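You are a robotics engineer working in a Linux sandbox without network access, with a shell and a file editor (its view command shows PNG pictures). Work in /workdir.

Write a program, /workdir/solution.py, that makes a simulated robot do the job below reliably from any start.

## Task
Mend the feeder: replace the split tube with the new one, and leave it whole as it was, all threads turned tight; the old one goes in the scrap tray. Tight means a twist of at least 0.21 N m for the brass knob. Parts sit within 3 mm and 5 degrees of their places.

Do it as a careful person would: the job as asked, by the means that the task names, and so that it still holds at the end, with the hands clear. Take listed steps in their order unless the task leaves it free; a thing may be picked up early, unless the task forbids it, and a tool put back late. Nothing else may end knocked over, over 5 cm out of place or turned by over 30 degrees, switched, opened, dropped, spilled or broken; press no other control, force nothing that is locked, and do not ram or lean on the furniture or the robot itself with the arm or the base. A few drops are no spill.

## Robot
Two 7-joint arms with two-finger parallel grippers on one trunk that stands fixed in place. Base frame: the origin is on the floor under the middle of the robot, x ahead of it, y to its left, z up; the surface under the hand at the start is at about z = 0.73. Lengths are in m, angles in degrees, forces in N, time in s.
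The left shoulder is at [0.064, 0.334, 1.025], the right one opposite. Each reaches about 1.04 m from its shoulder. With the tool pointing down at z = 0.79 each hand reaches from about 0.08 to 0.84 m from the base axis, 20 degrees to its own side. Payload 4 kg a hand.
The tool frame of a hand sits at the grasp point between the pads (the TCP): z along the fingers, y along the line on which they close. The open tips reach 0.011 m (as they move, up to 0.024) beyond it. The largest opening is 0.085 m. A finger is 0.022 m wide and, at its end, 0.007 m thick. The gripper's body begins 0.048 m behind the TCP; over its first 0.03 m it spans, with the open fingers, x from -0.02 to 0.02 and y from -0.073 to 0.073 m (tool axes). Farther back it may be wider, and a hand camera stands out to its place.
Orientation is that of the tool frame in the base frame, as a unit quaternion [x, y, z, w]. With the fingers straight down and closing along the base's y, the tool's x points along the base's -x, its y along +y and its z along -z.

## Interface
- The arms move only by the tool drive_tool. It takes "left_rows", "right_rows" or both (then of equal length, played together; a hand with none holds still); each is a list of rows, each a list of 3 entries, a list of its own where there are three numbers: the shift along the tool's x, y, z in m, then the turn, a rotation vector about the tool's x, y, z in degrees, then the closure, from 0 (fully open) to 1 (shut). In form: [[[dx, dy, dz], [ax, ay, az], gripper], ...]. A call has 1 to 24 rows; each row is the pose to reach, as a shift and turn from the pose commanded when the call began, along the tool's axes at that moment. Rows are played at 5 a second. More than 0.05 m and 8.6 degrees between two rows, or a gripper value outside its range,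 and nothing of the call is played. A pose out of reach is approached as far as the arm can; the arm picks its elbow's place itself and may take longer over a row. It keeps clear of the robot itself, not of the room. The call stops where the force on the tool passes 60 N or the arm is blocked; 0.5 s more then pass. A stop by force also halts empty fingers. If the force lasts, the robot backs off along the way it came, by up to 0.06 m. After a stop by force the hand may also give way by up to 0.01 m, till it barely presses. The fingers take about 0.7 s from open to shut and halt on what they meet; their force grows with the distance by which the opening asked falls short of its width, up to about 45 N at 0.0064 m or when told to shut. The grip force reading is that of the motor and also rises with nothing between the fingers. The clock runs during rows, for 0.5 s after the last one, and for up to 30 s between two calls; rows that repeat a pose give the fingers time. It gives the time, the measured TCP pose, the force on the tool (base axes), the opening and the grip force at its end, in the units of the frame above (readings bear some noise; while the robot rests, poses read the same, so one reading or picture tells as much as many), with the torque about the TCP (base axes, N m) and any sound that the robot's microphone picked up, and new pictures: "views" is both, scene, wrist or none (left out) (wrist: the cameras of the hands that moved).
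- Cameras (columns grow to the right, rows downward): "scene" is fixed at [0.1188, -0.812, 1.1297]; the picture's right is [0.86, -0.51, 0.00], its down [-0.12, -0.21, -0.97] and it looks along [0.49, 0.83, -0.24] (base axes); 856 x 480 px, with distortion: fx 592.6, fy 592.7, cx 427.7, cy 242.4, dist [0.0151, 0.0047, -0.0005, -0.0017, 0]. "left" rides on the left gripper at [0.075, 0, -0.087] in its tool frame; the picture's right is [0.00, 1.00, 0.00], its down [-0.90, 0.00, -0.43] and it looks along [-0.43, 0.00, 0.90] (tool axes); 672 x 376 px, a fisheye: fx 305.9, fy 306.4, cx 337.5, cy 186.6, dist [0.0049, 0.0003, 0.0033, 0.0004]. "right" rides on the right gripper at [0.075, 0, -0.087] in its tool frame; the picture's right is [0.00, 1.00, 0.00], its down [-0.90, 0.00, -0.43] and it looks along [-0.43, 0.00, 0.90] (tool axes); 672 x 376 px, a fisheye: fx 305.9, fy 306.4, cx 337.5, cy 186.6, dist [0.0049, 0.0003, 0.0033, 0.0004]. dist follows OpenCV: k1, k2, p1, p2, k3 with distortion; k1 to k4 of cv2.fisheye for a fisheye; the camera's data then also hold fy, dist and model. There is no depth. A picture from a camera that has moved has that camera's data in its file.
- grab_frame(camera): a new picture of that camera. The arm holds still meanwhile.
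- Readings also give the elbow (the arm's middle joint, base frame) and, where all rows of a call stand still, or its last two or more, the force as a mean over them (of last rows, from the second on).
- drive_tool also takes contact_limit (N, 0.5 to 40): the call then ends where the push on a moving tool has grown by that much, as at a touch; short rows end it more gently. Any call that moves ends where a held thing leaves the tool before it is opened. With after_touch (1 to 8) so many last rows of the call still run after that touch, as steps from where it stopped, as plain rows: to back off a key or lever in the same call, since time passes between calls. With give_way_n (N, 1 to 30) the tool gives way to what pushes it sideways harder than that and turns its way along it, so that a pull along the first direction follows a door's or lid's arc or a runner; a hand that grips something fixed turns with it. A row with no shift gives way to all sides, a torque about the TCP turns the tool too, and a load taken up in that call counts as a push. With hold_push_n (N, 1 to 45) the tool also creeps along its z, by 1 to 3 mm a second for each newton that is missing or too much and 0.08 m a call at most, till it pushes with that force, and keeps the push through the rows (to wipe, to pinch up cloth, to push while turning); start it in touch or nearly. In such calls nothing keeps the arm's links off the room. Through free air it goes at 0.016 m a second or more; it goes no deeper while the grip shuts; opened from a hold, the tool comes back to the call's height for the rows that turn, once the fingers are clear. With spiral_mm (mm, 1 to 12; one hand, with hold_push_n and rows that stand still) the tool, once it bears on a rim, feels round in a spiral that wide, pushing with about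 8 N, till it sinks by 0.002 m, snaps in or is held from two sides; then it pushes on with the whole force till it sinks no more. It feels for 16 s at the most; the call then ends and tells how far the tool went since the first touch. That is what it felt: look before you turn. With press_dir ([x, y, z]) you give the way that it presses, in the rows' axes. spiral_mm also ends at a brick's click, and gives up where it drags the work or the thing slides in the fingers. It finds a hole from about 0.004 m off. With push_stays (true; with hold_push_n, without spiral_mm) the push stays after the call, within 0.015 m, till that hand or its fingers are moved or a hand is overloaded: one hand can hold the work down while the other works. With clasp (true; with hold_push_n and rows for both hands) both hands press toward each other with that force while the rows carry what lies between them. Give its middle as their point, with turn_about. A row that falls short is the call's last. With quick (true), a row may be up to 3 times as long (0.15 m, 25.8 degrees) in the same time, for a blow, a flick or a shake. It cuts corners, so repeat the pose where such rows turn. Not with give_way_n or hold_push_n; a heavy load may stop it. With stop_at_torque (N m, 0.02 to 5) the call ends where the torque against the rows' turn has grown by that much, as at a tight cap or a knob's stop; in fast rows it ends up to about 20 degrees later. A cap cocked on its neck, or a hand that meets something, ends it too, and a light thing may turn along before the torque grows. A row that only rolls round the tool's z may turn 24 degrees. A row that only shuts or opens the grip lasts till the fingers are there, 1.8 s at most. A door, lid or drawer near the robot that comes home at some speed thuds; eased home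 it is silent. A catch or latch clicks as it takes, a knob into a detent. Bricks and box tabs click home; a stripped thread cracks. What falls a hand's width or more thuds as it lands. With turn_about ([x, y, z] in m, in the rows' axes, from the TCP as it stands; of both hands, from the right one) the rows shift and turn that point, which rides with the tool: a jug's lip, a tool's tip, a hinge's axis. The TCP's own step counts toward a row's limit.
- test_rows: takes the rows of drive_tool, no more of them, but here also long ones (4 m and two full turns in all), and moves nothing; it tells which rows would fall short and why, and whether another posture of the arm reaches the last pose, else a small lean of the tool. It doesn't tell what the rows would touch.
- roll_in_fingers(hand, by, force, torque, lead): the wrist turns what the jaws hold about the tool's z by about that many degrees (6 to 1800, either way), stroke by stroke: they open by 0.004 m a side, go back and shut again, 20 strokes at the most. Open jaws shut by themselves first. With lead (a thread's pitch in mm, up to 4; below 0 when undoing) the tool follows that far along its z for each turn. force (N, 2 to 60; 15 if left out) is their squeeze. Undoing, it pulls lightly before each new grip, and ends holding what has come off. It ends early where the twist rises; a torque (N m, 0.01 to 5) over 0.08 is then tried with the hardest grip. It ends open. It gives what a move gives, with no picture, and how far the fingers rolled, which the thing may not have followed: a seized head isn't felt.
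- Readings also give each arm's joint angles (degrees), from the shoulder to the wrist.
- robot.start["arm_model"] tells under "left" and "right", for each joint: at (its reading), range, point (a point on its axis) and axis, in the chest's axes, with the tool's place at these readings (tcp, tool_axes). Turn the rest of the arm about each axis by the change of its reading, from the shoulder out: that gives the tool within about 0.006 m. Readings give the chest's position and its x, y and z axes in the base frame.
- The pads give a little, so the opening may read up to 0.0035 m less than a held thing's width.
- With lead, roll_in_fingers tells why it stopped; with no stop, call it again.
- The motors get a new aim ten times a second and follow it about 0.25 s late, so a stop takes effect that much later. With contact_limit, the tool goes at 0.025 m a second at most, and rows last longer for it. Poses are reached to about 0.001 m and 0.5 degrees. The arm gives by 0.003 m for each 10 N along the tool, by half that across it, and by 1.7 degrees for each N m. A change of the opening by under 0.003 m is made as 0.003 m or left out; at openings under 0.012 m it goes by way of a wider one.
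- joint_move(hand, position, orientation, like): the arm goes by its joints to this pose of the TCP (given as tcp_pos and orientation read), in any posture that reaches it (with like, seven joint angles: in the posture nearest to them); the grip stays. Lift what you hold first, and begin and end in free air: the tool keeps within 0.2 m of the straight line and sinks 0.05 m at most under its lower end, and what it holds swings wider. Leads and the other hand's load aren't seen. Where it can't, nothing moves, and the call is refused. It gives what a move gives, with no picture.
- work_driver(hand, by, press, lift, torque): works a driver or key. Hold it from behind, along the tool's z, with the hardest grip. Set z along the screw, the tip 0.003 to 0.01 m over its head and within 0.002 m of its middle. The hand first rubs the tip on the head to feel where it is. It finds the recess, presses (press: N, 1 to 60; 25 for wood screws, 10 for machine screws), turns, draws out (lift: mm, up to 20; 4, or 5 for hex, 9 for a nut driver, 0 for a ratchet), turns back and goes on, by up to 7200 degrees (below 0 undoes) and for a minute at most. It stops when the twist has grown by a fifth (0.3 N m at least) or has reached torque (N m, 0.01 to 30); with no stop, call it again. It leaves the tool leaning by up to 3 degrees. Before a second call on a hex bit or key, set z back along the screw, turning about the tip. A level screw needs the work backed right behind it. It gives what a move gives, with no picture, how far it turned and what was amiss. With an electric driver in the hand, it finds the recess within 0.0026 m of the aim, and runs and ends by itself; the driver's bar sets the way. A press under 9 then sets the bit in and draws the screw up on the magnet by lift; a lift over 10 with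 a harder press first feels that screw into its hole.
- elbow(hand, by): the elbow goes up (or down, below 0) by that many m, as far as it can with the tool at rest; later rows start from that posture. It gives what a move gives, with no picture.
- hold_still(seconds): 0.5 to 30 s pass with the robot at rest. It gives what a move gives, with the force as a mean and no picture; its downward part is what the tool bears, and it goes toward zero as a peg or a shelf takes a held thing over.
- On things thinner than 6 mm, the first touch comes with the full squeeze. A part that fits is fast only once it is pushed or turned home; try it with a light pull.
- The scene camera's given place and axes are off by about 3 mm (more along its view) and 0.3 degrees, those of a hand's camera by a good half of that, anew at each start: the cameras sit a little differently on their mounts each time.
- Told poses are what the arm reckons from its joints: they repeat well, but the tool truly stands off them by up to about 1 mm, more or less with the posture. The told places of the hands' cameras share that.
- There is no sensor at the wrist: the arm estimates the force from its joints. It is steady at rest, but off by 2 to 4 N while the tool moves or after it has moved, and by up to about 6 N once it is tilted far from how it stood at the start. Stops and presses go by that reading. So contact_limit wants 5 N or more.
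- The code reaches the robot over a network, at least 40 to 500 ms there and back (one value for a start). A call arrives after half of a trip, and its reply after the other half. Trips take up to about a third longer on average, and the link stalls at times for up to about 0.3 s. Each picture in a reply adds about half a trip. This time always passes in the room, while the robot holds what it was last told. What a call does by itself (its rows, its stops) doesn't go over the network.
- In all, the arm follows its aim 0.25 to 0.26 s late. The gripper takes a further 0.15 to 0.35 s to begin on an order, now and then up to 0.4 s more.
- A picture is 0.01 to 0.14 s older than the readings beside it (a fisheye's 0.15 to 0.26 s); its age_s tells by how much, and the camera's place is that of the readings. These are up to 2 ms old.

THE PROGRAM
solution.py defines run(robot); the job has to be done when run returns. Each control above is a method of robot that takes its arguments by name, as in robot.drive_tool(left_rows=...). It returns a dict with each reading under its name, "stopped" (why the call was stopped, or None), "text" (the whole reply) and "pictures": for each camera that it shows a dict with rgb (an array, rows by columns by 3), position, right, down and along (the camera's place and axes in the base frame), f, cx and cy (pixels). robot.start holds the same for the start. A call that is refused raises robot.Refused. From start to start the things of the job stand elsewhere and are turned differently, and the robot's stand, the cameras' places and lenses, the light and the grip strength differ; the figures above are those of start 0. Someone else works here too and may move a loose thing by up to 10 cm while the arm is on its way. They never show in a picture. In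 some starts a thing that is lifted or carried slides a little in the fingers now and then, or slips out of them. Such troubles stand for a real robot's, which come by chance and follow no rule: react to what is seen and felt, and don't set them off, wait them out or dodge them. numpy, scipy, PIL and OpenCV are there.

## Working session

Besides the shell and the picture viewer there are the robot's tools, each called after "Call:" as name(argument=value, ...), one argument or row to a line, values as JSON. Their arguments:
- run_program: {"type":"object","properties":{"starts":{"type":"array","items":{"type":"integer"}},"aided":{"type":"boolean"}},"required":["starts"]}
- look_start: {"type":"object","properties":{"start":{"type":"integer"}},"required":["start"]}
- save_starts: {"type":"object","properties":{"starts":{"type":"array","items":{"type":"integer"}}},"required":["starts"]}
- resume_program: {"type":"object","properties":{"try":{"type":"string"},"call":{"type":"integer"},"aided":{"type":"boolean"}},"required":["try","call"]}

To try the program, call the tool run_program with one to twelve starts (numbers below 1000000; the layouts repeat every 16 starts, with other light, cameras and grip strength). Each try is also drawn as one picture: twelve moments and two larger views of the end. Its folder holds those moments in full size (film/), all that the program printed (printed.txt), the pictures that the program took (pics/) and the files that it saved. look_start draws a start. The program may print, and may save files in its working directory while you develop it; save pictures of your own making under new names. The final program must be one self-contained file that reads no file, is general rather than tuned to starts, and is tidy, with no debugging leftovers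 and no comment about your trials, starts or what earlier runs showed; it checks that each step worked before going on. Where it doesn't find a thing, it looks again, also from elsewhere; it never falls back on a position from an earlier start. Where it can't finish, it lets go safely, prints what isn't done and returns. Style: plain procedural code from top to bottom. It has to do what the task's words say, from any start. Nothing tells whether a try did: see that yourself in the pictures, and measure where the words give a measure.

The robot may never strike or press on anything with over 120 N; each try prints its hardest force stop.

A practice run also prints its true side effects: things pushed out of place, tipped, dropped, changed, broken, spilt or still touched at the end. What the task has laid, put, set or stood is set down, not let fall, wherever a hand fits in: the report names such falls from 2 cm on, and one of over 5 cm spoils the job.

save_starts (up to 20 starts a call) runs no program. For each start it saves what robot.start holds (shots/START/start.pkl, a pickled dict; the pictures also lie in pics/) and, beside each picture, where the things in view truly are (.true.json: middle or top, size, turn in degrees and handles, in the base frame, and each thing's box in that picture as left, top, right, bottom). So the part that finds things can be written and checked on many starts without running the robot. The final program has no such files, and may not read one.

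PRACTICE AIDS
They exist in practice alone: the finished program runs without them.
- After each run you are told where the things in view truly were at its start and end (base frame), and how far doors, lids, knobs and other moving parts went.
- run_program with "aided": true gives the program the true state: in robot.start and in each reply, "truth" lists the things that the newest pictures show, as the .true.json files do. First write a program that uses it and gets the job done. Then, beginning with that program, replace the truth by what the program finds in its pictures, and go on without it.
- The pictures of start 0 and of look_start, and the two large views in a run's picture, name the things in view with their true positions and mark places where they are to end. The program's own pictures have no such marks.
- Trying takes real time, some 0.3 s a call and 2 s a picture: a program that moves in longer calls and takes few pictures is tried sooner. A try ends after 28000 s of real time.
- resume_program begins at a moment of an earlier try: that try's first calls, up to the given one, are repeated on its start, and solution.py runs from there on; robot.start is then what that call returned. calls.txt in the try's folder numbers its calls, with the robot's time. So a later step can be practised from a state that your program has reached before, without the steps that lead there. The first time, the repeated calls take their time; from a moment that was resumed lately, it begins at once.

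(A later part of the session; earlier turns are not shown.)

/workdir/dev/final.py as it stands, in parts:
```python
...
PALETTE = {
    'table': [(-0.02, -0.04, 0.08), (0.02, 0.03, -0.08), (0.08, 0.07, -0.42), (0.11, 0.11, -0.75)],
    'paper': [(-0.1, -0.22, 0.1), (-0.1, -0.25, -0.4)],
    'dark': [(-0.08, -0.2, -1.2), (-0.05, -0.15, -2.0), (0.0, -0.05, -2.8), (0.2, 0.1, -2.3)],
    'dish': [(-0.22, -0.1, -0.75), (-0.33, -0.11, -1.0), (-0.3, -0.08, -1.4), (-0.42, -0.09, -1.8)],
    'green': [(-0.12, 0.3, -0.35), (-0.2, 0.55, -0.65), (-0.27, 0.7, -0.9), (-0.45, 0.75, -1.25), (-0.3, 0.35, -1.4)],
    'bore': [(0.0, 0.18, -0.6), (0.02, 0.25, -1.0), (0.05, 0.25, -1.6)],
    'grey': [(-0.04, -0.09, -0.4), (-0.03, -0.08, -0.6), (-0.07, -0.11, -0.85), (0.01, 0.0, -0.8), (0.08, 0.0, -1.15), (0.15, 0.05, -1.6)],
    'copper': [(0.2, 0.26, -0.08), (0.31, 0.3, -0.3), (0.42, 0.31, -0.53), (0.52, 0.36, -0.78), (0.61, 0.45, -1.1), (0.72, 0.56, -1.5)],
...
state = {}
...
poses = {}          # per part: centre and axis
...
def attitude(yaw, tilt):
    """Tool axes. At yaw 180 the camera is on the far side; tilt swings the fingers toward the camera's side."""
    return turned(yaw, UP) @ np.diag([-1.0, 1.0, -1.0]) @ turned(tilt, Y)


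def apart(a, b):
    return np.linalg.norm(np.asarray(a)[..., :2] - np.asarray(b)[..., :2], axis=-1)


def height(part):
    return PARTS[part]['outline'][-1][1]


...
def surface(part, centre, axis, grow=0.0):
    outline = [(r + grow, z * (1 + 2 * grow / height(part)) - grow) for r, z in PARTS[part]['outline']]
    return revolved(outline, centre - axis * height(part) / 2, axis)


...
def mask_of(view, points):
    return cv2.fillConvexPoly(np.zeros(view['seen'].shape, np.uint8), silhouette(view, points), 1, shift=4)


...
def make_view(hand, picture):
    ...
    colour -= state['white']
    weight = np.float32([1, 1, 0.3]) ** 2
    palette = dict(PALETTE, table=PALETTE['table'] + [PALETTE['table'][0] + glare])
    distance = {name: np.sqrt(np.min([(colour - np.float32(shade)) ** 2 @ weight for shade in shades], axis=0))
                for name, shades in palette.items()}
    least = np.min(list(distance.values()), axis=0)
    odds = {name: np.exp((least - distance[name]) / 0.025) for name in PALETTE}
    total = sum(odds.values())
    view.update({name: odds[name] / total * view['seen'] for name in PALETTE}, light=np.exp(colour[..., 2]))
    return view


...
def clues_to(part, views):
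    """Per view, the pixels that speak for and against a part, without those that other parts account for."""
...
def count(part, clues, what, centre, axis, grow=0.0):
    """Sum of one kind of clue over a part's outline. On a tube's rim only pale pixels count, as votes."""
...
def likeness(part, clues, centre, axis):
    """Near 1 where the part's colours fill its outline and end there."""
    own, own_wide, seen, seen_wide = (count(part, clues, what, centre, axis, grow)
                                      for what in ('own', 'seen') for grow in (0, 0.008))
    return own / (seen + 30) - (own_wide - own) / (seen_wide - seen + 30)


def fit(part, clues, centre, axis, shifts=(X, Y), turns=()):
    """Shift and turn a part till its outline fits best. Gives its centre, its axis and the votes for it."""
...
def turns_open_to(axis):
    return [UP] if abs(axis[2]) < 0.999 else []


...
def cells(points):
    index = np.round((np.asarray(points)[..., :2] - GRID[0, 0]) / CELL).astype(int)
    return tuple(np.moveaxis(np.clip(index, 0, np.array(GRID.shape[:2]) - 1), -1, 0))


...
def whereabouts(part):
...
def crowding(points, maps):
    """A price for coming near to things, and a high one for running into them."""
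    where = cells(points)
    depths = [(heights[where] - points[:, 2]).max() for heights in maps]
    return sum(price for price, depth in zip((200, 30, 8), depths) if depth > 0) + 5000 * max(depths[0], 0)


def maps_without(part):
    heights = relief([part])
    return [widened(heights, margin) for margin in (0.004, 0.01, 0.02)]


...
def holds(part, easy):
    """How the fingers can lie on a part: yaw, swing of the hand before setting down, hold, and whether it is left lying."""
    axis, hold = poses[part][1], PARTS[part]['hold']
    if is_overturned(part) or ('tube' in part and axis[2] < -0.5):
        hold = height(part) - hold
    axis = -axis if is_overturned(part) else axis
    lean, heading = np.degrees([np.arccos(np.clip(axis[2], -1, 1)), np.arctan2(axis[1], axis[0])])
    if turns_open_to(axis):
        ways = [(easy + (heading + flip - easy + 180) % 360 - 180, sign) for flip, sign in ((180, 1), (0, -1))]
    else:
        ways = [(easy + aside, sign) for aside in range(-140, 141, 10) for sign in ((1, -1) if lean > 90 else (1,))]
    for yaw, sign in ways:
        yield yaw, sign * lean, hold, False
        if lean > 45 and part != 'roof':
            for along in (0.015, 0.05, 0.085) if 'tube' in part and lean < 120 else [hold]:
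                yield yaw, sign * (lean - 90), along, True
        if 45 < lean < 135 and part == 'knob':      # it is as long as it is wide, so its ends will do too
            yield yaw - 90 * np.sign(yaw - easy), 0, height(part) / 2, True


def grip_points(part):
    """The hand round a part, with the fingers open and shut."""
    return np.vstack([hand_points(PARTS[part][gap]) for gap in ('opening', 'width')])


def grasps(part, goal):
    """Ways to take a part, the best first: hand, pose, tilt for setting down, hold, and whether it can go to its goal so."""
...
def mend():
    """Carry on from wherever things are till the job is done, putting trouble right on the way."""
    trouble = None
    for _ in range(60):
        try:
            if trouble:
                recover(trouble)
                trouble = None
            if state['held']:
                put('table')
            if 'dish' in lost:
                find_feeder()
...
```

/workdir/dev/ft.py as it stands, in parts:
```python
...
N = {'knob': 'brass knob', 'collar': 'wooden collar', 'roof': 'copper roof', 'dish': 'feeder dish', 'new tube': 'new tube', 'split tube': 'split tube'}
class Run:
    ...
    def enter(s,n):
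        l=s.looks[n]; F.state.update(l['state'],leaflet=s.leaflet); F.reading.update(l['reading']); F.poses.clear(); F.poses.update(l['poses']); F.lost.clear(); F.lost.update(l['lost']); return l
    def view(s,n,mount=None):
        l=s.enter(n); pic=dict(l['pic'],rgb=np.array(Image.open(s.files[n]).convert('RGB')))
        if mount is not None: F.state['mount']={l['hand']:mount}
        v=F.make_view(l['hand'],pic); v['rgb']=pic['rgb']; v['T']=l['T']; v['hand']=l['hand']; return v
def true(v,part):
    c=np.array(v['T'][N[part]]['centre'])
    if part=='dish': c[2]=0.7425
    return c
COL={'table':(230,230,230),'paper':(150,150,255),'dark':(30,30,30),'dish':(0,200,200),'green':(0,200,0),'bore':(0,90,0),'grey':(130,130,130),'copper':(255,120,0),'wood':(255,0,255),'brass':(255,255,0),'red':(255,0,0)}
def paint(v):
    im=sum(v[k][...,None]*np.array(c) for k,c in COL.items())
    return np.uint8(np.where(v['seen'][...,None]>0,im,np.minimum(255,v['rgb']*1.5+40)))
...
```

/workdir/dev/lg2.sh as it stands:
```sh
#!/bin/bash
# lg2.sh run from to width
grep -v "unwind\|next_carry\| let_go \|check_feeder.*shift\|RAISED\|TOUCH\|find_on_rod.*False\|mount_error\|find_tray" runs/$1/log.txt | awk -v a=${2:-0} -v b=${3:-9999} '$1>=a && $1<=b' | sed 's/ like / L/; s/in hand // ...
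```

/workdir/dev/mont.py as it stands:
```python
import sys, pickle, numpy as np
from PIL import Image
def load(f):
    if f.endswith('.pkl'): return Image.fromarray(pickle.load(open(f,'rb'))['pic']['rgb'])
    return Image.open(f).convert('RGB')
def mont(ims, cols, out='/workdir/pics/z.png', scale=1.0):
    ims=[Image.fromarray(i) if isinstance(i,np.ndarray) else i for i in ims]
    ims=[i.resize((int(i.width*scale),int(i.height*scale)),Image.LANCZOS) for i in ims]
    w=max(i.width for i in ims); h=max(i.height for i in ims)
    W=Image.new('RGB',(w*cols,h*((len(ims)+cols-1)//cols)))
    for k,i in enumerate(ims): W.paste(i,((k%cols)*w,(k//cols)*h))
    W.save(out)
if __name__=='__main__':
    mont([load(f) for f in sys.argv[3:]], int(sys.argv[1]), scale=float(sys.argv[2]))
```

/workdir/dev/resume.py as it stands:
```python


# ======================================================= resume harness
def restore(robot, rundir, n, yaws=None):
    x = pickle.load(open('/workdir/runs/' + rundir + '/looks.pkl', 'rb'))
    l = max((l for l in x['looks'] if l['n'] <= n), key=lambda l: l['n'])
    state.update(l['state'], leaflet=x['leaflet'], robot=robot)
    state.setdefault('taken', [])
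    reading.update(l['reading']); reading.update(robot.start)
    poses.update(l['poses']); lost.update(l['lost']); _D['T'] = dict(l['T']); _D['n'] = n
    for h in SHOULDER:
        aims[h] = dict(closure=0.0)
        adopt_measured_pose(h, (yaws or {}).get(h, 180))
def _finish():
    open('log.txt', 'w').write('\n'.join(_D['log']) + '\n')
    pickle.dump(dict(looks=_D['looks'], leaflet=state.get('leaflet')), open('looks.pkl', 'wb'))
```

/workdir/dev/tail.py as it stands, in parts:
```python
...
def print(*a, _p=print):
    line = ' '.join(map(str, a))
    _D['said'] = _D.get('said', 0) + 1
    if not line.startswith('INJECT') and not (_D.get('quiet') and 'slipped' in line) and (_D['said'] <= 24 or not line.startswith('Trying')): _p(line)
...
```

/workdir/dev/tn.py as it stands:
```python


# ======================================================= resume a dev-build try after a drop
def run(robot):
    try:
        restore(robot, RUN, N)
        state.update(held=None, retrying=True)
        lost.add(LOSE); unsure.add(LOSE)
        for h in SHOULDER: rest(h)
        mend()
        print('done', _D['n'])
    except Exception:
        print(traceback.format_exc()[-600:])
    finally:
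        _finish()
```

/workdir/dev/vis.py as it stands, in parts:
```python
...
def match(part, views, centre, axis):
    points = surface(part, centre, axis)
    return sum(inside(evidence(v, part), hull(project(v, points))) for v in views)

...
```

```bash
cd /workdir && bash dev/lg2.sh 066_start311 0 900 170 | grep -v " roof " | head -36; (cat dev/final.py dev/tail.py dev/resume.py dev/tn.py; echo "RUN, N, LOSE = '063_start307', 346, 'split tube'") > solution.py
```

```text
487  717.4 examine knob [0.476, -0.204]
495  728.0   sighting knob 0.664 [0.479, -0.203, 0.745] [0.851, 0.236, -0.469] err [-1.0, -0.4, 0.5] tilt 117
495  728.0 find knob [0.479, -0.203, 0.745] [0.851, 0.236, -0.469] err [-1.0, -0.4, 0.5] tilt 117 astray 
526  765.5 check collar shift 0.5 L0.893 err [0.1, 1.0, 0.0] tilt 0 rod 
528  767.0 check collar shift 0.6 L0.952 err [-0.2, 0.4, 0.0] tilt 0 rod 
534  774.7 pick collar table True right [0.548, -0.141, 0.874, 191.859, 0.0] later 0 err [0.4, -0.3, 0.0] tilt 0 [44.0, 42.1, 39.6, 86.5, -29.1, 61.6, 13.9] 
544  788.9 check collar shift 0.3 L0.641 err [0.0, 2.3, 0.0] tilt 0 table 
548  792.3 check knob shift 2.3 L0.703 err [0.4, 1.4, 0.5] tilt 118 astray 
550  794.3 check knob shift 1.2 L0.781 err [-0.8, 1.6, 0.5] tilt 118 astray 
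559  806.7 recover the fingers met something on their way to the knob 
565  811.6 examine knob [0.476, -0.204]
573  821.9   sighting knob 0.764 [0.479, -0.203, 0.745] [0.866, 0.17, -0.469] err [-0.6, 0.2, 0.5] tilt 118
573  821.9 find knob [0.479, -0.203, 0.745] [0.866, 0.17, -0.469] err [-0.6, 0.2, 0.5] tilt 118 astray 
574  821.9   ! test_rows ['right hand would fall short: row 16, 17, 18, 19, 20, 21, 22, 23, 24 (row 16: joint 6, 7 at its end; short by 0.002 m and 34.0 d'] [0.476, -0.20
575  821.9   ! test_rows ['right hand would fall short: row 16, 17, 18, 19, 20, 21, 22, 23, 24 (row 16: joint 6, 7 at its end; short by 0.002 m and 34.0 d'] [0.476, -0.20
582  837.3 check knob shift 1.3 L0.812 err [0.6, -0.4, 0.5] tilt 118 astray 
584  839.1 check knob shift 0.5 L0.823 err [0.3, -0.7, 0.5] tilt 118 astray 
593  852.9 recover the fingers met something on their way to the knob 
601  865.0 examine knob [0.476, -0.208]
609  876.3   sighting knob 0.783 [0.479, -0.203, 0.745] [0.845, 0.257, -0.469] err [-0.7, 0.2, 0.5] tilt 118
609  876.3 find knob [0.479, -0.203, 0.745] [0.845, 0.257, -0.469] err [-0.7, 0.2, 0.5] tilt 118 astray 
610  876.3   ! test_rows ['right hand would fall short: row 16, 17, 18, 19, 20, 21, 22, 23, 24 (row 16: joint 6, 7 at its end; short by 0.001 m and 29.0 d'] [0.476, -0.20
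611  876.3   ! test_rows ['right hand would fall short: row 16, 17, 18, 19, 20, 21, 22, 23, 24 (row 16: joint 6, 7 at its end; short by 0.001 m and 29.0 d'] [0.476, -0.20
612  876.3   ! test_rows ['right hand would fall short: row 16, 17, 18, 19, 20, 21, 22, 23, 24 (row 16: joint 6, 7 at its end; short by 0.003 m and 28.0 d'] [0.476, -0.20
613  876.3   ! test_rows ['right hand would fall short: row 16, 17, 18, 19, 20, 21, 22, 23, 24 (row 16: joint 6, 7 at its end; short by 0.003 m and 28.0 d'] [0.476, -0.20
614  876.3   ! test_rows ['right hand would fall short: row 16, 17, 18, 19, 20, 21, 22, 23, 24 (row 16: joint 6, 7 at its end; short by 0.001 m and 29.0 d'] [0.476, -0.20
615  876.3   ! test_rows ['right hand would fall short: row 16, 17, 18, 19, 20, 21, 22, 23, 24 (row 16: joint 6, 7 at its end; short by 0.001 m and 29.0 d'] [0.476, -0.20
620  883.8 check knob shift 2.5 L0.688 err [1.0, 1.9, 0.5] tilt 118 astray 
622  886.0 check knob shift 2.2 L0.787 err [-1.1, 1.5, 0.5] tilt 118 astray 
629  898.0 recover the fingers met something on their way to the knob 
635  902.9 examine knob [0.476, -0.204]
643  913.2   sighting knob 0.779 [0.479, -0.202, 0.744] [0.848, 0.247, -0.469] err [-0.9, 0.6, 0.5] tilt 118
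643  913.2 find knob [0.479, -0.202, 0.744] [0.848, 0.247, -0.469] err [-0.9, 0.6, 0.5] tilt 118 astray 
644  913.2   ! test_rows ['right hand would fall short: row 16, 17, 18, 19, 20, 21, 22, 23, 24 (row 16: joint 6, 7 at its end; short by 0.001 m and 29.0 d'] [0.477, -0.20
645  913.2   ! test_rows ['right hand would fall short: row 16, 17, 18, 19, 20, 21, 22, 23, 24 (row 16: joint 6, 7 at its end; short by 0.001 m and 29.0 d'] [0.477, -0.20
646  913.2   ! test_rows ['right hand would fall short: row 16, 17, 18, 19, 20, 21, 22, 23, 24 (row 16: joint 6, 7 at its end; short by 0.001 m and 29.0 d'] [0.477, -0.20
```

Call:
resume_program(
  try="063_start307",
  call=346,
  aided=true,
)

```text
start 307: the program ran to its end; ended at 990 s after 230 calls; force stops 0; side effects: none; picture: runs/067_start307/film.png
truly, at the start (base frame, m): feeder dish middle [0.654, 0.028, 0.819], turned -138.0 degrees; new tube middle [0.644, -0.195, 0.78], turned 147.0 degrees; copper roof middle [0.654, 0.028, 0.875], turned -138.0 degrees; brass knob middle [0.654, 0.028, 0.909], turned -138.0 degrees; split tube middle [0.654, 0.028, 0.79], turned -138.0 degrees; feeder scrap top [0.73, 0.25, 0.734], turned -90.0 degrees
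truly, at the end (base frame, m): feeder dish middle [0.654, 0.028, 0.819], turned -138.0 degrees; new tube middle [0.644, -0.195, 0.78], turned 147.0 degrees; wooden collar middle [0.512, 0.033, 0.741], turned -162.0 degrees; copper roof middle [0.52, 0.18, 0.751], turned -122.0 degrees; brass knob middle [0.522, -0.081, 0.743], turned -178.0 degrees; split tube middle [0.731, 0.253, 0.761], turned 89.0 degrees; feeder scrap top [0.73, 0.251, 0.734], turned -90.0 degrees
Trying again: the split tube is not where it should be
Trying again: the split tube is not where it should be
Traceback (most recent call last):
  File "solution.py", line 1511, in run
    mend()
    ~~~~^^
  File "solution.py", line 1355, in mend
    find(part)
    ~~~~^^^^^^
  File "solution.py", line 1428, in g
    r = f(*a, **k)
  File "solution.py", line 796, in find
    raise Unfinished(f'the {part} was not found')
<run_path>.Unfinished: the split tube was not found
```

```bash
cd /workdir && bash dev/lg2.sh 067_start307 0 900 170 | grep -v "test_rows" | head -40; ls runs/067_start307/pics | grep png | sort -n | tr '\n' ' '; cat dev/reg.py | head -40
```

```text
355  586.4 examine knob [0.544, 0.364]
363  596.0   sighting knob 0.8 [0.543, 0.36, 0.741] [0.05, 0.027, 0.998] err [-1.2, 0.6, -2.2] tilt 0
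363  596.0 find knob [0.543, 0.36, 0.741] [0.05, 0.027, 0.998] err [-1.2, 0.6, -2.2] tilt 0 astray 
370  610.6 examine split tube [0.812, 0.104]
378  623.2   sighting split tube 0.619 [0.791, 0.123, 0.758] [0.857, -0.515, 0.0] err [-2.2, 0.8, 1.0] tilt 90
378  623.2 find split tube [0.791, 0.123, 0.758] [0.857, -0.515, 0.0] err [-2.2, 0.8, 1.0] tilt 90 astray cpu 5.0
383  634.5 check knob shift 0.2 L0.7 err [-1.3, 0.8, -2.2] tilt 0 astray 
385  636.4 check knob shift 1.5 L0.811 err [-1.9, -0.6, -2.2] tilt 0 astray 
395  648.0 pick knob table True left [0.54, 0.357, 0.767, 213.065, 6.738] later 10 err [-1.8, -0.0, 2.9] tilt 0 [-7.7, 42.3, -9.8, 105.5, 21.8, 28.4, -51.1] 
403  662.0 check knob shift 2.8 L0.696 err [0.8, 0.9, 0.5] tilt 0 table 
410  668.5 recover the split tube is not where it should be 
415  673.5 examine split tube [0.808, 0.096]
423  685.2   sighting split tube 0.666 [0.791, 0.123, 0.758] [0.861, -0.509, 0.0] err [-2.4, 1.3, 1.0] tilt 90
423  685.2 find split tube [0.791, 0.123, 0.758] [0.861, -0.509, 0.0] err [-2.4, 1.3, 1.0] tilt 90 astray cpu 4.9
429  695.8 check split tube shift 3.7 L0.614 err [1.2, 0.4, 1.0] tilt 90 astray 
431  697.5 check split tube shift 1.5 L0.581 err [2.1, -0.8, 1.0] tilt 90 astray 
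436  707.9 pick split tube tray True left [0.825, 0.103, 0.771, 148.713, 30.0] later 30 err [2.5, -0.2, 0.5] tilt 90 [-1.0, 70.5, -37.8, 55.8, 41.4, 34.4, -3.1] 
447  722.2 recover the split tube is not where it should be 
452  727.3 examine split tube [0.764, 0.256]
453  730.6   ! ['left hand out of reach, approached as far as the arm can: row 7 (row 7: joint 4 at its end; short by 0.014 m and 2.0 degrees)'] [0.722, 0.266, 1.046]
454  733.5 examine split tube [0.16, 0.352]
462  743.3   sighting split tube 0.127 [0.176, 0.369, 0.758] [0.112, -0.994, 0.0] err [-555.4, 116.1, -3.0] tilt 90
462  743.3 examine split tube [0.488, 0.652]
477  777.6 examine split tube [0.704, 0.22]
486  790.6   sighting split tube 0.431 [0.73, 0.24, 0.758] [-0.975, -0.224, 0.0] err [-0.8, -12.6, -3.0] tilt 90
486  790.6 examine split tube [0.212, 0.144]
495  806.4 examine split tube [0.212, -0.008]
515  869.5 examine split tube [0.76, 0.236]
524  884.9   sighting split tube 0.276 [0.733, 0.235, 0.758] [0.984, 0.176, 0.0] err [1.8, -17.9, -3.0] tilt 90
524  884.9 examine split tube [0.2, 0.588]
534  903.4 examine split tube [0.468, 0.608]
549  932.6 examine split tube [0.668, 0.264]
557  944.4   sighting split tube 0.113 [0.721, 0.224, 0.783] [0.067, 0.071, 0.995] err [-9.7, -29.4, 21.9] tilt 90
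557  944.4 examine split tube [0.204, -0.076]
567  964.4 examine split tube [0.208, -0.236]
393_left.png 399_left.png 401_left.png 402_right.png 406_left.png 409_left.png 411_left.png 414_left.png 416_left.png 418_right.png 422_left.png 424_left.png 427_left.png 432_left.png 434_left.png 453_left.png 457_left.png 462_left.png 464_left.png 465_right.png 469_left.png 471_left.png 473_left.png 480_left.png 482_left.png 495_left.png 500_left.png 502_left.png 503_right.png 510_left.png 512_left.png 514_left.png 519_left.png 521_left.png 524_left.png 527_left.png 530_right.png 535_left.png 537_left.png 539_left.png 544_left.png 546_left.png 548_left.png 557_right.png 559_right.png 561_right.png 567_left.png 570_right.png 575_left.png 577_left.png 579_left.png 585_left.png 587_left.png 589_left.png 595_left.png 597_left.png 599_left.png 602_left.png 605_right.png 609_left.png 611_left.png 613_left.png 619_right.png 622_right.png 624_right.png 629_right.png 631_right.png 633_right.png # regression of check() over saved looks:  reg.py module runs...
import sys, importlib
sys.modules['final']=importlib.import_module(sys.argv[1])
from ft import *
import re, collections
res=collections.defaultdict(list)
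_l=F.likeness; L=[None]
def lk(*a):
    L[0]=_l(*a); return L[0]
F.likeness=lk
for d in sys.argv[2:]:
    try: r=Run(d)
    except Exception as e: print(d,e); continue
    lines=open(d+'/log.txt').read().split('\n')
    for i,line in enumerate(lines):
        m=re.match(r'\s*(\d+)\s+[\d.]+ check(_feeder)? (.+?) shift',line)
        if not m or int(m[1]) not in r.looks or i>len(lines)-4: continue
        n,part=int(m[1]),m[3]; v=r.view(n)
        if N[part] not in v['T']: continue
        w='feeder' if m[2] else F.whereabouts(part)
        if w=='astray': continue
        clues=F.clues_to(part,[v]); c0=F.poses[part][0]
        if F.apart(c0,true(v,part))>0.015: continue
        c,a,_=F.fit(part,clues,*F.poses[part]); lk(part,clues,c,a)
        if L[0]<0.62: print('low',d[-11:],n,part,w,round(L[0],2),F.state['white'].round(2),file=sys.stderr)
        res[part,w].append((L[0],1000*F.apart(c,true(v,part))))
for k,x in sorted(res.items()):
    x=np.array(x); print(f"{k[0]:10s} {k[1]:6s} {len(x):3d} L {x[:,0].min():.2f} {np.median(x[:,0]):.2f} err {np.median(x[:,1]):.1f} {np.percentile(x[:,1],90):.1f} {x[:,1].max():.1f}")
```

```bash
cd /workdir && cat dev/ft.py; python - <<'EOF'
from PIL import Image
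d='runs/067_start307/pics/'
names=['495_left','535_left','537_left','539_left']
im=Image.new('RGB',(672*2,376*2))
for i,n in enumerate(names): im.paste(Image.open(d+n+'.png'),(672*(i%2),376*(i//2)))
im.save('pics/z.png')
EOF
```

```text
import sys, glob, pickle, time, json; sys.path.insert(0,'/workdir/dev')
import numpy as np, cv2
from PIL import Image
import final as F
from mont import mont
N = {'knob': 'brass knob', 'collar': 'wooden collar', 'roof': 'copper roof', 'dish': 'feeder dish', 'new tube': 'new tube', 'split tube': 'split tube'}
class Run:
    def __init__(s, d):
        s.d=d; x=pickle.load(open(d+'/looks.pkl','rb')); s.looks={l['n']:l for l in x['looks']}; s.leaflet=x['leaflet'] if x['leaflet'].shape==F.GRID.shape[:2] else np.full(F.GRID.shape[:2],F.TABLE)
        fs=sorted(glob.glob(d+'/pics/*_left.png')+glob.glob(d+'/pics/*_right.png'),key=lambda f:int(f.split('/')[-1].split('_')[0]))
        fs=[f for f in fs if not f.split('/')[-1].startswith('000')]
        s.files=dict(zip(s.looks,fs)); assert len(fs)==len(s.looks),(len(fs),len(s.looks))
    def enter(s,n):
        l=s.looks[n]; F.state.update(l['state'],leaflet=s.leaflet); F.reading.update(l['reading']); F.poses.clear(); F.poses.update(l['poses']); F.lost.clear(); F.lost.update(l['lost']); return l
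    def view(s,n,mount=None):
        l=s.enter(n); pic=dict(l['pic'],rgb=np.array(Image.open(s.files[n]).convert('RGB')))
        if mount is not None: F.state['mount']={l['hand']:mount}
        v=F.make_view(l['hand'],pic); v['rgb']=pic['rgb']; v['T']=l['T']; v['hand']=l['hand']; return v
def true(v,part):
    c=np.array(v['T'][N[part]]['centre'])
    if part=='dish': c[2]=0.7425
    return c
COL={'table':(230,230,230),'paper':(150,150,255),'dark':(30,30,30),'dish':(0,200,200),'green':(0,200,0),'bore':(0,90,0),'grey':(130,130,130),'copper':(255,120,0),'wood':(255,0,255),'brass':(255,255,0),'red':(255,0,0)}
def paint(v):
    im=sum(v[k][...,None]*np.array(c) for k,c in COL.items())
    return np.uint8(np.where(v['seen'][...,None]>0,im,np.minimum(255,v['rgb']*1.5+40)))
def overlay(v,part,c,a,size=260,half=None,cls=False):
    uv=F.project(v,F.surface(part,c,a)); m=(uv.max(0)+uv.min(0))/2; half=half or max(20,0.7*(uv.max(0)-uv.min(0)).max()); k=size/2/half
    M=np.array([[k,0,size/2-k*m[0]],[0,k,size/2-k*m[1]]])
    im=cv2.warpAffine(paint(v) if cls else v['rgb'],M,(size,size),flags=cv2.INTER_LINEAR)
    cv2.polylines(im,[cv2.convexHull(np.int32((uv*k+M[:,2])*16))],True,(0,0,255),1,cv2.LINE_AA,4)
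    return im
```

View /workdir/pics/z.png

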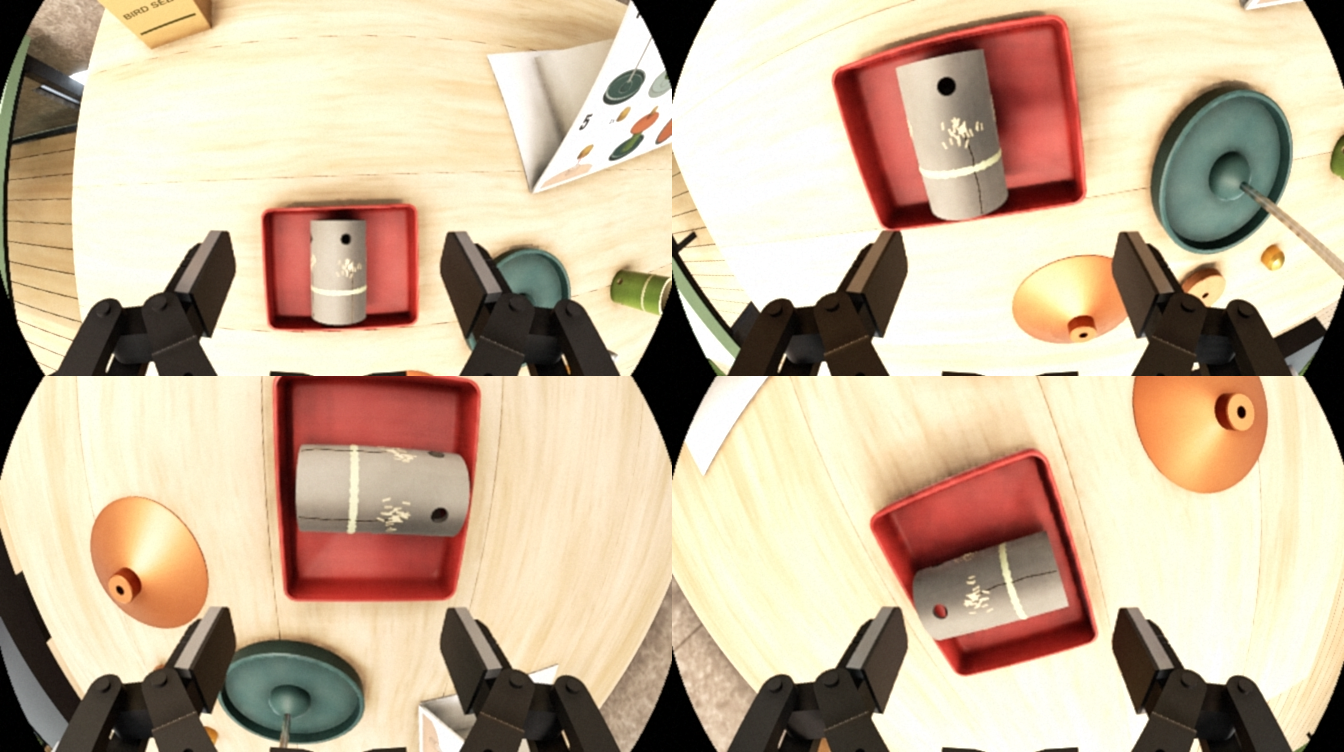

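```bash
cd /workdir && cat > dev/o1.py <<'EOF'
from ft import *
r=Run('runs/067_start307')
ims=[]
for n in r.looks:
    f=r.files[n].split('/')[-1]
    if f in ('495_left.png','535_left.png','537_left.png','539_left.png'):
        v=r.view(n); ims.append(paint(v))
        c=true(v,'split tube'); a=np.array([1,0,0.])
        m=F.mask_of(v,F.surface('split tube',c,a,-0.008))>0
        rgb=np.log(np.float32(v['rgb'])+8); col=np.dstack([rgb[...,0]-rgb[...,1],rgb[...,1]-rgb[...,2],rgb[...,1]])
        t=v['table']>0.5
        print(f,'white',F.state['white'].round(2),'tube rel',(np.percentile(col[m]-F.state['white'],[15,50,85],axis=0)).round(2).tolist(),'tube rgb',np.median(v['rgb'][m],axis=0),'table rgb',np.percentile(v['rgb'][t],[10,50,90],axis=0).tolist(), {k:round(float(v[k][m].mean()),2) for k in COL if v[k][m].mean()>0.03})
Image.fromarray(np.vstack([np.hstack(ims[:2]),np.hstack(ims[2:])])).resize((1008,564)).save('pics/z.png')
EOF
python dev/o1.py
```

```text
Traceback (most recent call last):
  File "/workdir/dev/o1.py", line 2, in <module>
    r=Run('runs/067_start307')
  File "/workdir/dev/ft.py", line 12, in __init__
    s.files=dict(zip(s.looks,fs)); assert len(fs)==len(s.looks),(len(fs),len(s.looks))
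                                          ^^^^^^^^^^^^^^^^^^^^^
AssertionError: (68, 67)
```

View /workdir/pics/z.png

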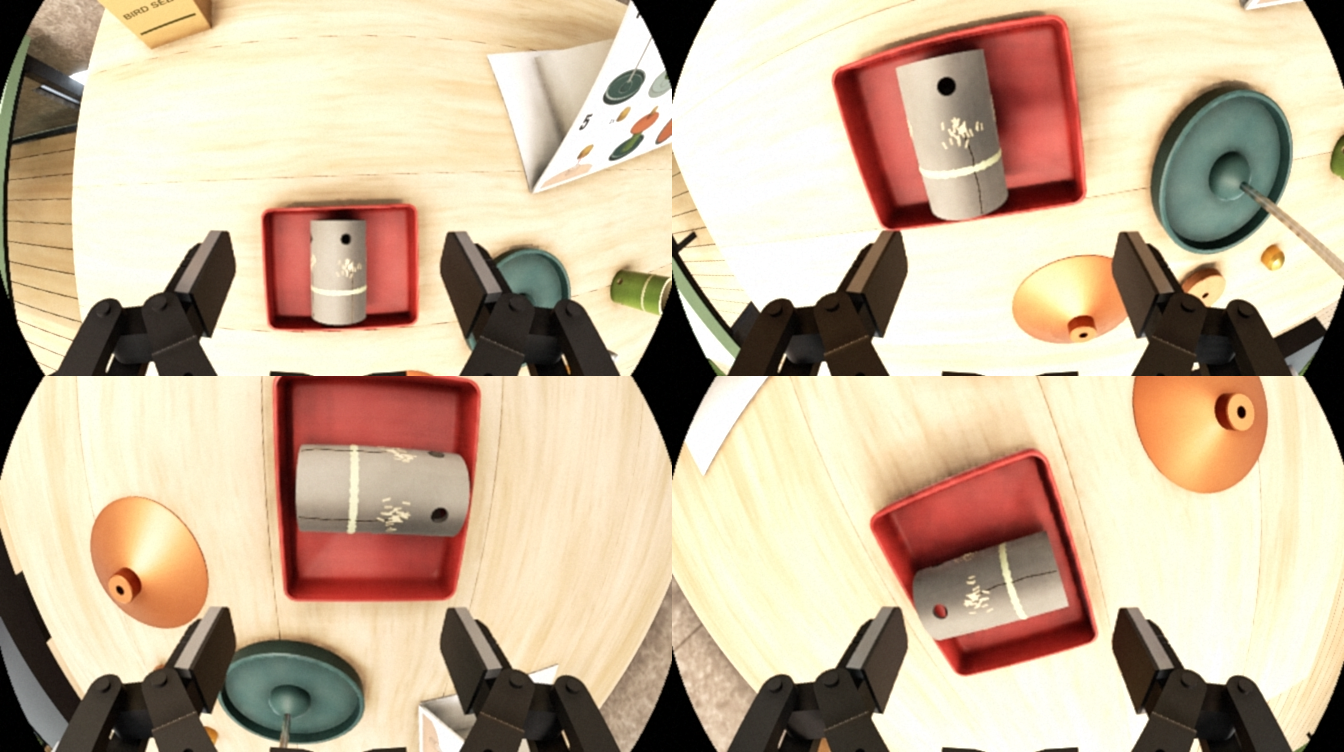

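```bash
cd /workdir && sed -i 's/s.files=dict(zip(s.looks,fs)); assert len(fs)==len(s.looks),(len(fs),len(s.looks))/fs=fs[len(fs)-len(s.looks):]; s.files=dict(zip(s.looks,fs)); assert all(s.looks[n]["hand"] in f for n,f in s.files.items())/' dev/ft.py && python dev/o1.py
```

```text
495_left.png white [0.07 0.16 5.54] tube rel [[-0.0, -0.06, -0.54], [0.01, -0.04, -0.15], [0.04, -0.02, -0.1]] tube rgb [229. 212. 188.] table rgb [[230.0, 206.0, 164.0], [255.0, 247.0, 209.0], [255.0, 255.0, 237.0]] {'table': 0.66, 'grey': 0.33}
535_left.png white [0.05 0.14 5.56] tube rel [[0.02, -0.03, -0.77], [0.04, -0.02, -0.34], [0.05, 0.01, -0.12]] tube rgb [194. 177. 153.] table rgb [[243.0, 219.0, 180.0], [255.0, 254.0, 222.0], [255.0, 255.0, 247.0]] {'table': 0.59, 'grey': 0.38}
537_left.png white [0.09 0.17 5.48] tube rel [[-0.02, -0.05, -0.45], [-0.01, -0.04, -0.21], [0.0, -0.02, -0.13]] tube rgb [201. 186. 163.] table rgb [[237.0, 208.0, 170.0], [254.0, 233.0, 197.0], [255.0, 251.0, 217.0]] {'table': 0.44, 'grey': 0.55}
539_left.png white [0.07 0.19 5.57] tube rel [[0.0, -0.08, -0.86], [0.02, -0.06, -0.56], [0.04, -0.04, -0.17]] tube rgb [159. 141. 122.] table rgb [[251.0, 223.0, 181.0], [255.0, 253.0, 215.0], [255.0, 255.0, 234.0]] {'table': 0.23, 'grey': 0.75}
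```

View /workdir/pics/z.png

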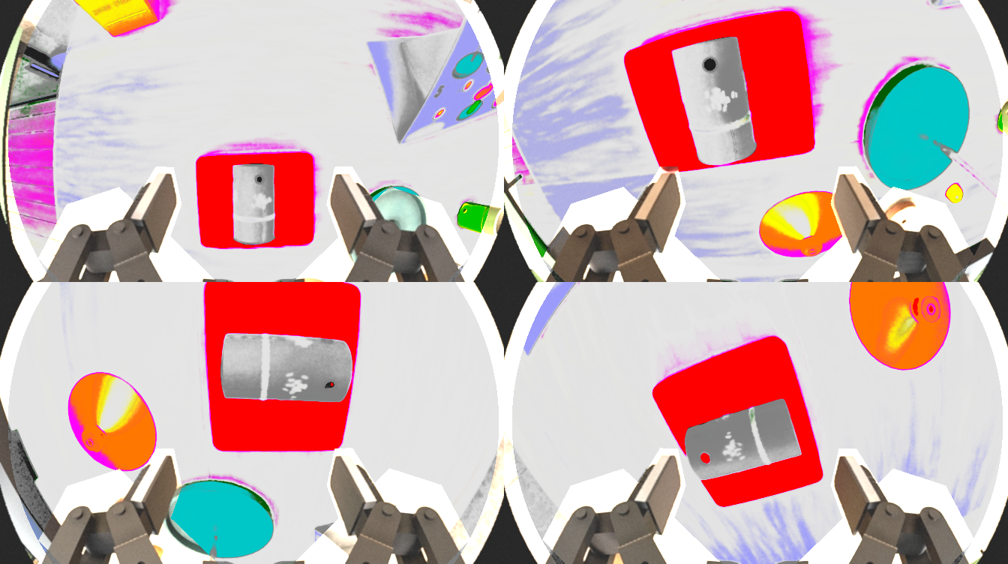

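```bash
cd /workdir && cat > dev/reg2.py <<'EOF'
# likeness and fit error of parts at their true places over saved looks:  reg2.py module runs...
import sys, importlib
sys.modules['final']=importlib.import_module(sys.argv[1])
from ft import *
import re, collections
res=collections.defaultdict(list)
for d in sys.argv[2:]:
    try: r=Run(d)
    except Exception as e: continue
    lines=open(d+'/log.txt').read().split('\n')
    for i,line in enumerate(lines):
        m=re.match(r'\s*(\d+)\s+[\d.]+ check (split tube|new tube|collar|knob|RAISED the split tube)',line)
        if not m or int(m[1]) not in r.looks: continue
        n,part=int(m[1]),m[2].replace('RAISED the ','')
        if part!='split tube' and n%4: continue
        v=r.view(n)
        if N[part] not in v['T']: continue
        c0,a0=F.poses[part]; t=v['T'][N[part]]['tilt']
        if F.apart(c0,true(v,part))>0.015 or abs(abs(np.cos(np.radians(t)))-abs(a0[2]))>0.3: continue
        w=F.whereabouts(part)+('-lying' if abs(a0[2])<0.7 else '')
        clues=F.clues_to(part,[v])
        c,a,_=F.fit(part,clues,c0,a0,turns=F.turns_open_to(a0))
        res[part,w].append((F.likeness(part,clues,c,a),1000*F.apart(c,true(v,part))))
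for k,x in sorted(res.items()):
    x=np.array(x)
    if len(x)>3: print(f"{k[0]:10s} {k[1]:12s} {len(x):3d} L {x[:,0].min():.2f} {np.percentile(x[:,0],10):.2f} {np.median(x[:,0]):.2f} err {np.median(x[:,1]):.1f} {np.percentile(x[:,1],90):.1f} {x[:,1].max():.1f}")
EOF
python - <<'EOF'
s = open('dev/final.py').read()
a = """    view.update({name: odds[name] / total * view['seen'] for name in PALETTE}, light=np.exp(colour[..., 2]))
"""
b = a + """    for patch in cv2.findContours(np.uint8(view['red'] > 0.5), cv2.RETR_EXTERNAL, cv2.CHAIN_APPROX_SIMPLE)[0]:
        if cv2.contourArea(patch) > 1000:       # what looks like table within the tray is the split tube in bright light
            within = view['table'] * cv2.fillConvexPoly(np.zeros_like(view['red']), cv2.convexHull(patch), 1)
            view.update(table=view['table'] - within, grey=view['grey'] + within)
"""
assert s.count(a) == 1
s1 = s.replace(a, b); open('dev/va.py', 'w').write(s1)
s2 = s1.replace("'grey': [(-0.04, -0.09, -0.4),", "'grey': [(-0.01, -0.06, -0.2), (-0.04, -0.09, -0.4),"); open('dev/vb.py', 'w').write(s2)
EOF
R="runs/067_* runs/063_* runs/052_* runs/037_* runs/036_* runs/035_*"
(cd /workdir; (python dev/reg2.py final $R > /tmp/r0.txt 2>&1 &  python dev/reg2.py va $R > /tmp/r1.txt 2>&1; wait); python dev/reg2.py vb $R > /tmp/r2.txt 2>&1); for i in 0 1 2; do echo "--- $i"; cat /tmp/r$i.txt; done
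```

```text
--- 0
collar     astray        10 L 0.81 0.82 0.88 err 1.3 1.8 2.1
collar     rod           12 L 0.87 0.87 0.88 err 0.6 1.6 2.2
collar     table         16 L 0.73 0.82 0.89 err 1.6 2.8 3.3
knob       astray         6 L 0.72 0.72 0.85 err 0.6 1.1 1.2
knob       astray-lying  16 L 0.73 0.76 0.81 err 1.0 2.3 2.7
knob       rod           19 L 0.70 0.74 0.78 err 1.0 1.8 2.5
knob       table         17 L 0.72 0.73 0.75 err 0.8 1.9 1.9
new tube   astray-lying  18 L 0.44 0.71 0.84 err 1.4 2.9 4.0
new tube   table         19 L 0.71 0.77 0.81 err 0.7 1.5 1.7
split tube astray         6 L 0.86 0.87 0.90 err 1.7 3.2 3.6
split tube astray-lying  13 L 0.22 0.33 0.61 err 1.9 2.6 3.1
split tube rod           44 L 0.76 0.83 0.89 err 0.6 1.5 3.7
split tube tray          30 L 0.56 0.70 0.82 err 2.8 10.2 12.3
--- 1
collar     astray        10 L 0.81 0.82 0.88 err 1.3 1.8 2.1
collar     rod           12 L 0.87 0.87 0.88 err 0.6 1.6 2.2
collar     table         16 L 0.73 0.82 0.89 err 1.6 2.8 3.3
knob       astray         6 L 0.72 0.72 0.85 err 0.6 1.1 1.2
knob       astray-lying  16 L 0.73 0.76 0.81 err 1.0 2.3 2.7
knob       rod           19 L 0.70 0.74 0.78 err 1.0 1.8 2.5
knob       table         17 L 0.72 0.73 0.75 err 0.8 1.9 1.9
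new tube   astray-lying  18 L 0.44 0.71 0.84 err 1.4 2.9 4.0
new tube   table         19 L 0.71 0.77 0.81 err 0.7 1.5 1.7
split tube astray         6 L 0.85 0.87 0.90 err 1.7 3.2 3.6
split tube astray-lying  13 L 0.24 0.34 0.62 err 1.4 2.7 2.9
split tube rod           44 L 0.76 0.83 0.89 err 0.6 1.5 3.7
split tube tray          30 L 0.67 0.77 0.85 err 2.8 10.2 12.1
--- 2
collar     astray        10 L 0.81 0.82 0.88 err 1.3 1.8 2.1
collar     rod           12 L 0.87 0.87 0.88 err 0.7 1.6 2.2
collar     table         16 L 0.73 0.82 0.89 err 1.6 2.8 3.3
knob       astray         6 L 0.72 0.72 0.85 err 0.6 1.1 1.2
knob       astray-lying  16 L 0.73 0.76 0.81 err 1.0 2.2 2.7
knob       rod           19 L 0.70 0.74 0.78 err 1.0 1.8 2.5
knob       table         17 L 0.72 0.73 0.75 err 0.8 1.9 1.9
new tube   astray-lying  18 L 0.44 0.71 0.84 err 1.3 2.9 4.0
new tube   table         19 L 0.71 0.77 0.81 err 0.8 1.5 1.7
split tube astray         6 L 0.82 0.84 0.90 err 1.7 3.2 3.6
split tube astray-lying  13 L 0.48 0.60 0.74 err 1.7 2.1 2.6
split tube rod           44 L 0.76 0.83 0.90 err 0.6 1.5 3.7
split tube tray          30 L 0.67 0.76 0.83 err 2.8 10.6 12.1
```

```bash
cd /workdir && cp dev/vb.py dev/final.py && python - <<'EOF'
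s = open('dev/final.py').read()
def rep(a, b, n=1):
    global s
    assert s.count(a) == n, (a, s.count(a))
    s = s.replace(a, b)
rep("""        if 45 < lean < 135 and part == 'knob':      # it is as long as it is wide, so its ends will do too
            yield yaw - 90 * np.sign(yaw - easy), 0, height(part) / 2, True
""", """    if part == 'knob' and lean > 45:        # it is nearly round, so it can be taken from any side
        for aside in range(-90, 91, 10):
            yield easy + aside, 0, height(part) / 2, True
""")
rep("""    return sum(price for price, depth in zip((200, 30, 8), depths) if depth > 0) + 5000 * max(depths[0], 0)
""", """    return sum(price for price, depth in zip((200, 150, 30, 8), depths) if depth > 0) + 5000 * max(depths[0], 0)
""")
rep("for margin in (0.004, 0.01, 0.02)]", "for margin in (0, 0.004, 0.01, 0.02)]")
open('dev/final.py', 'w').write(s)
EOF
cat > dev/o2.py <<'EOF'
from ft import *
r=Run('runs/066_start311')
n=max(k for k in r.looks if k<=584); r.enter(n); F.state['tried']={}
print(F.poses['knob'],F.poses['dish'][0],F.lost)
t=time.time(); g=F.grasps('knob','table'); print(len(g),time.time()-t)
maps=F.maps_without('knob'); body=F.grip_points('knob')
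for hand,pose,later,hold,direct in g[:10]:
    p=pose[:3]+body@F.attitude(*pose[3:]).T
    print(hand,pose.round(3),later,hold,direct,[round(float((h[F.cells(p)]-p[:,2]).max()),3) for h in maps])
EOF
python dev/o2.py
```

```text
(array([ 0.48061576, -0.20339251,  0.74450189]), array([ 0.83587578,  0.28444353, -0.46947156])) [ 0.54782255 -0.14058394  0.7425    ] set()
376 0.23131155967712402
right [ 4.81000e-01 -2.03000e-01  7.60000e-01  2.57406e+02  0.00000e+00] 0 0.0135 False [-0.0, 0.018, 0.018, 0.066]
left [ 0.481 -0.203  0.76  77.785  0.   ] 0 0.0135 False [-0.002, 0.018, 0.018, 0.066]
left [ 0.481 -0.203  0.76  57.785  0.   ] 0 0.0135 False [-0.007, 0.018, 0.018, 0.018]
right [ 4.78000e-01 -2.11000e-01  7.59000e-01  2.47406e+02  3.00000e+01] 30 0.0135 False [-0.003, 0.015, 0.019, 0.022]
right [ 4.76000e-01 -2.10000e-01  7.59000e-01  2.37406e+02  3.00000e+01] 30 0.0135 False [-0.003, 0.015, 0.015, 0.022]
right [ 4.75000e-01 -2.12000e-01  7.58000e-01  2.37406e+02  4.00000e+01] 40 0.0135 False [-0.003, 0.013, 0.018, 0.022]
right [ 4.73000e-01 -2.15000e-01  7.54000e-01  2.37406e+02  6.00000e+01] 60 0.0135 False [-0.003, 0.01, 0.016, 0.022]
right [ 4.73000e-01 -2.16000e-01  7.51000e-01  2.37406e+02  7.00000e+01] 70 0.0135 False [-0.0, 0.016, 0.022, 0.022]
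right [ 4.69000e-01 -2.12000e-01  7.51000e-01  2.17406e+02  7.00000e+01] 70 0.0135 False [-0.0, 0.009, 0.022, 0.022]
right [ 4.78000e-01 -2.08000e-01  7.59000e-01  2.37406e+02  2.00000e+01] 20 0.0135 False [0.007, 0.017, 0.017, 0.022]
```

```bash
cd /workdir && python - <<'EOF'
s = open('dev/final.py').read()
def rep(a, b, n=1):
    global s
    assert s.count(a) == n, (a, s.count(a))
    s = s.replace(a, b)
rep("""    depths = [(heights[where] - points[:, 2]).max() for heights in maps]
    return sum(price for price, depth in zip((200, 150, 30, 8), depths) if depth > 0) + 5000 * max(depths[0], 0)
""", """    depths = [np.maximum(heights[where] - points[:, 2], 0).sum() for heights in maps]
    return sum(price for price, depth in zip((200, 30, 8), depths) if depth > 0) + 1000 * depths[0] + 20 * depths[1]
""")
rep("for margin in (0, 0.004, 0.01, 0.02)]", "for margin in (0.004, 0.01, 0.02)]")
open('dev/final.py', 'w').write(s)
EOF
sed -i 's/print(hand,pose.round(3),later,hold,direct,.*/print(hand,pose.round(3).tolist(),later,hold,direct,[round(float(np.maximum(h[F.cells(p)]-p[:,2],0).sum()),3) for h in maps])/' dev/o2.py; python dev/o2.py
```

```text
(array([ 0.48061576, -0.20339251,  0.74450189]), array([ 0.83587578,  0.28444353, -0.46947156])) [ 0.54782255 -0.14058394  0.7425    ] set()
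376 0.2729620933532715
right [0.472, -0.212, 0.756, 227.406, 50.0] 50 0.0135 False [0.021, 0.096, 0.611]
right [0.474, -0.211, 0.758, 227.406, 40.0] 40 0.0135 False [0.038, 0.109, 0.589]
left [0.481, -0.203, 0.76, 47.785, 0.0] 0 0.0135 False [0.056, 0.201, 0.62]
right [0.471, -0.213, 0.754, 227.406, 60.0] 60 0.0135 False [0.013, 0.085, 0.626]
right [0.475, -0.209, 0.759, 227.406, 30.0] 30 0.0135 False [0.063, 0.153, 0.636]
right [0.479, -0.206, 0.76, 237.406, 10.0] 10 0.0135 False [0.072, 0.448, 2.576]
right [0.471, -0.211, 0.756, 217.406, 50.0] 50 0.0135 False [0.037, 0.107, 0.584]
right [0.474, -0.208, 0.759, 217.406, 30.0] 30 0.0135 False [0.065, 0.174, 0.61]
right [0.473, -0.21, 0.758, 217.406, 40.0] 40 0.0135 False [0.054, 0.123, 0.589]
right [0.479, -0.205, 0.76, 227.406, 10.0] 10 0.0135 False [0.079, 0.303, 3.401]
```

```bash
cd /workdir && (cat dev/final.py dev/tail.py dev/resume.py dev/tn.py; echo "RUN, N, LOSE = '063_start311', 478, 'knob'") | sed 's/for _ in range(60):/for _ in range(20):/' > solution.py
```

```text
(no output)
```

Call:
resume_program(
  try="063_start311",
  call=478,
  aided=true,
)

```text
start 311: the program ran to its end; ended at 1200 s after 328 calls; force stops 0; side effects: feeder knob was dropped, not set down; feeder roof was dropped, not set down; picture: runs/068_start311/film.png
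truly, at the start (base frame, m): feeder dish middle [0.548, -0.142, 0.819], turned -151.0 degrees; new tube middle [0.729, -0.215, 0.78], turned -132.0 degrees; wooden collar middle [0.548, -0.142, 0.843], turned -151.0 degrees; copper roof middle [0.548, -0.142, 0.875], turned -151.0 degrees; brass knob middle [0.548, -0.142, 0.909], turned -151.0 degrees; split tube middle [0.548, -0.142, 0.79], turned -151.0 degrees; feeder scrap top [0.68, 0.2, 0.734], turned -90.0 degrees
truly, at the end (base frame, m): feeder dish middle [0.548, -0.142, 0.819], turned -151.0 degrees; new tube middle [0.548, -0.14, 0.79], turned -90.0 degrees; wooden collar middle [0.548, -0.141, 0.843], turned -158.0 degrees; copper roof middle [0.548, -0.141, 0.875], turned -136.0 degrees; brass knob middle [0.548, -0.142, 0.909], turned 100.0 degrees; split tube middle [0.683, 0.205, 0.784], turned -132.0 degrees; feeder scrap top [0.68, 0.2, 0.734], turned -90.0 degrees
Trying again: the fingers did not close on the knob
The knob holds a twist of 0.38 N m.
done 806
```

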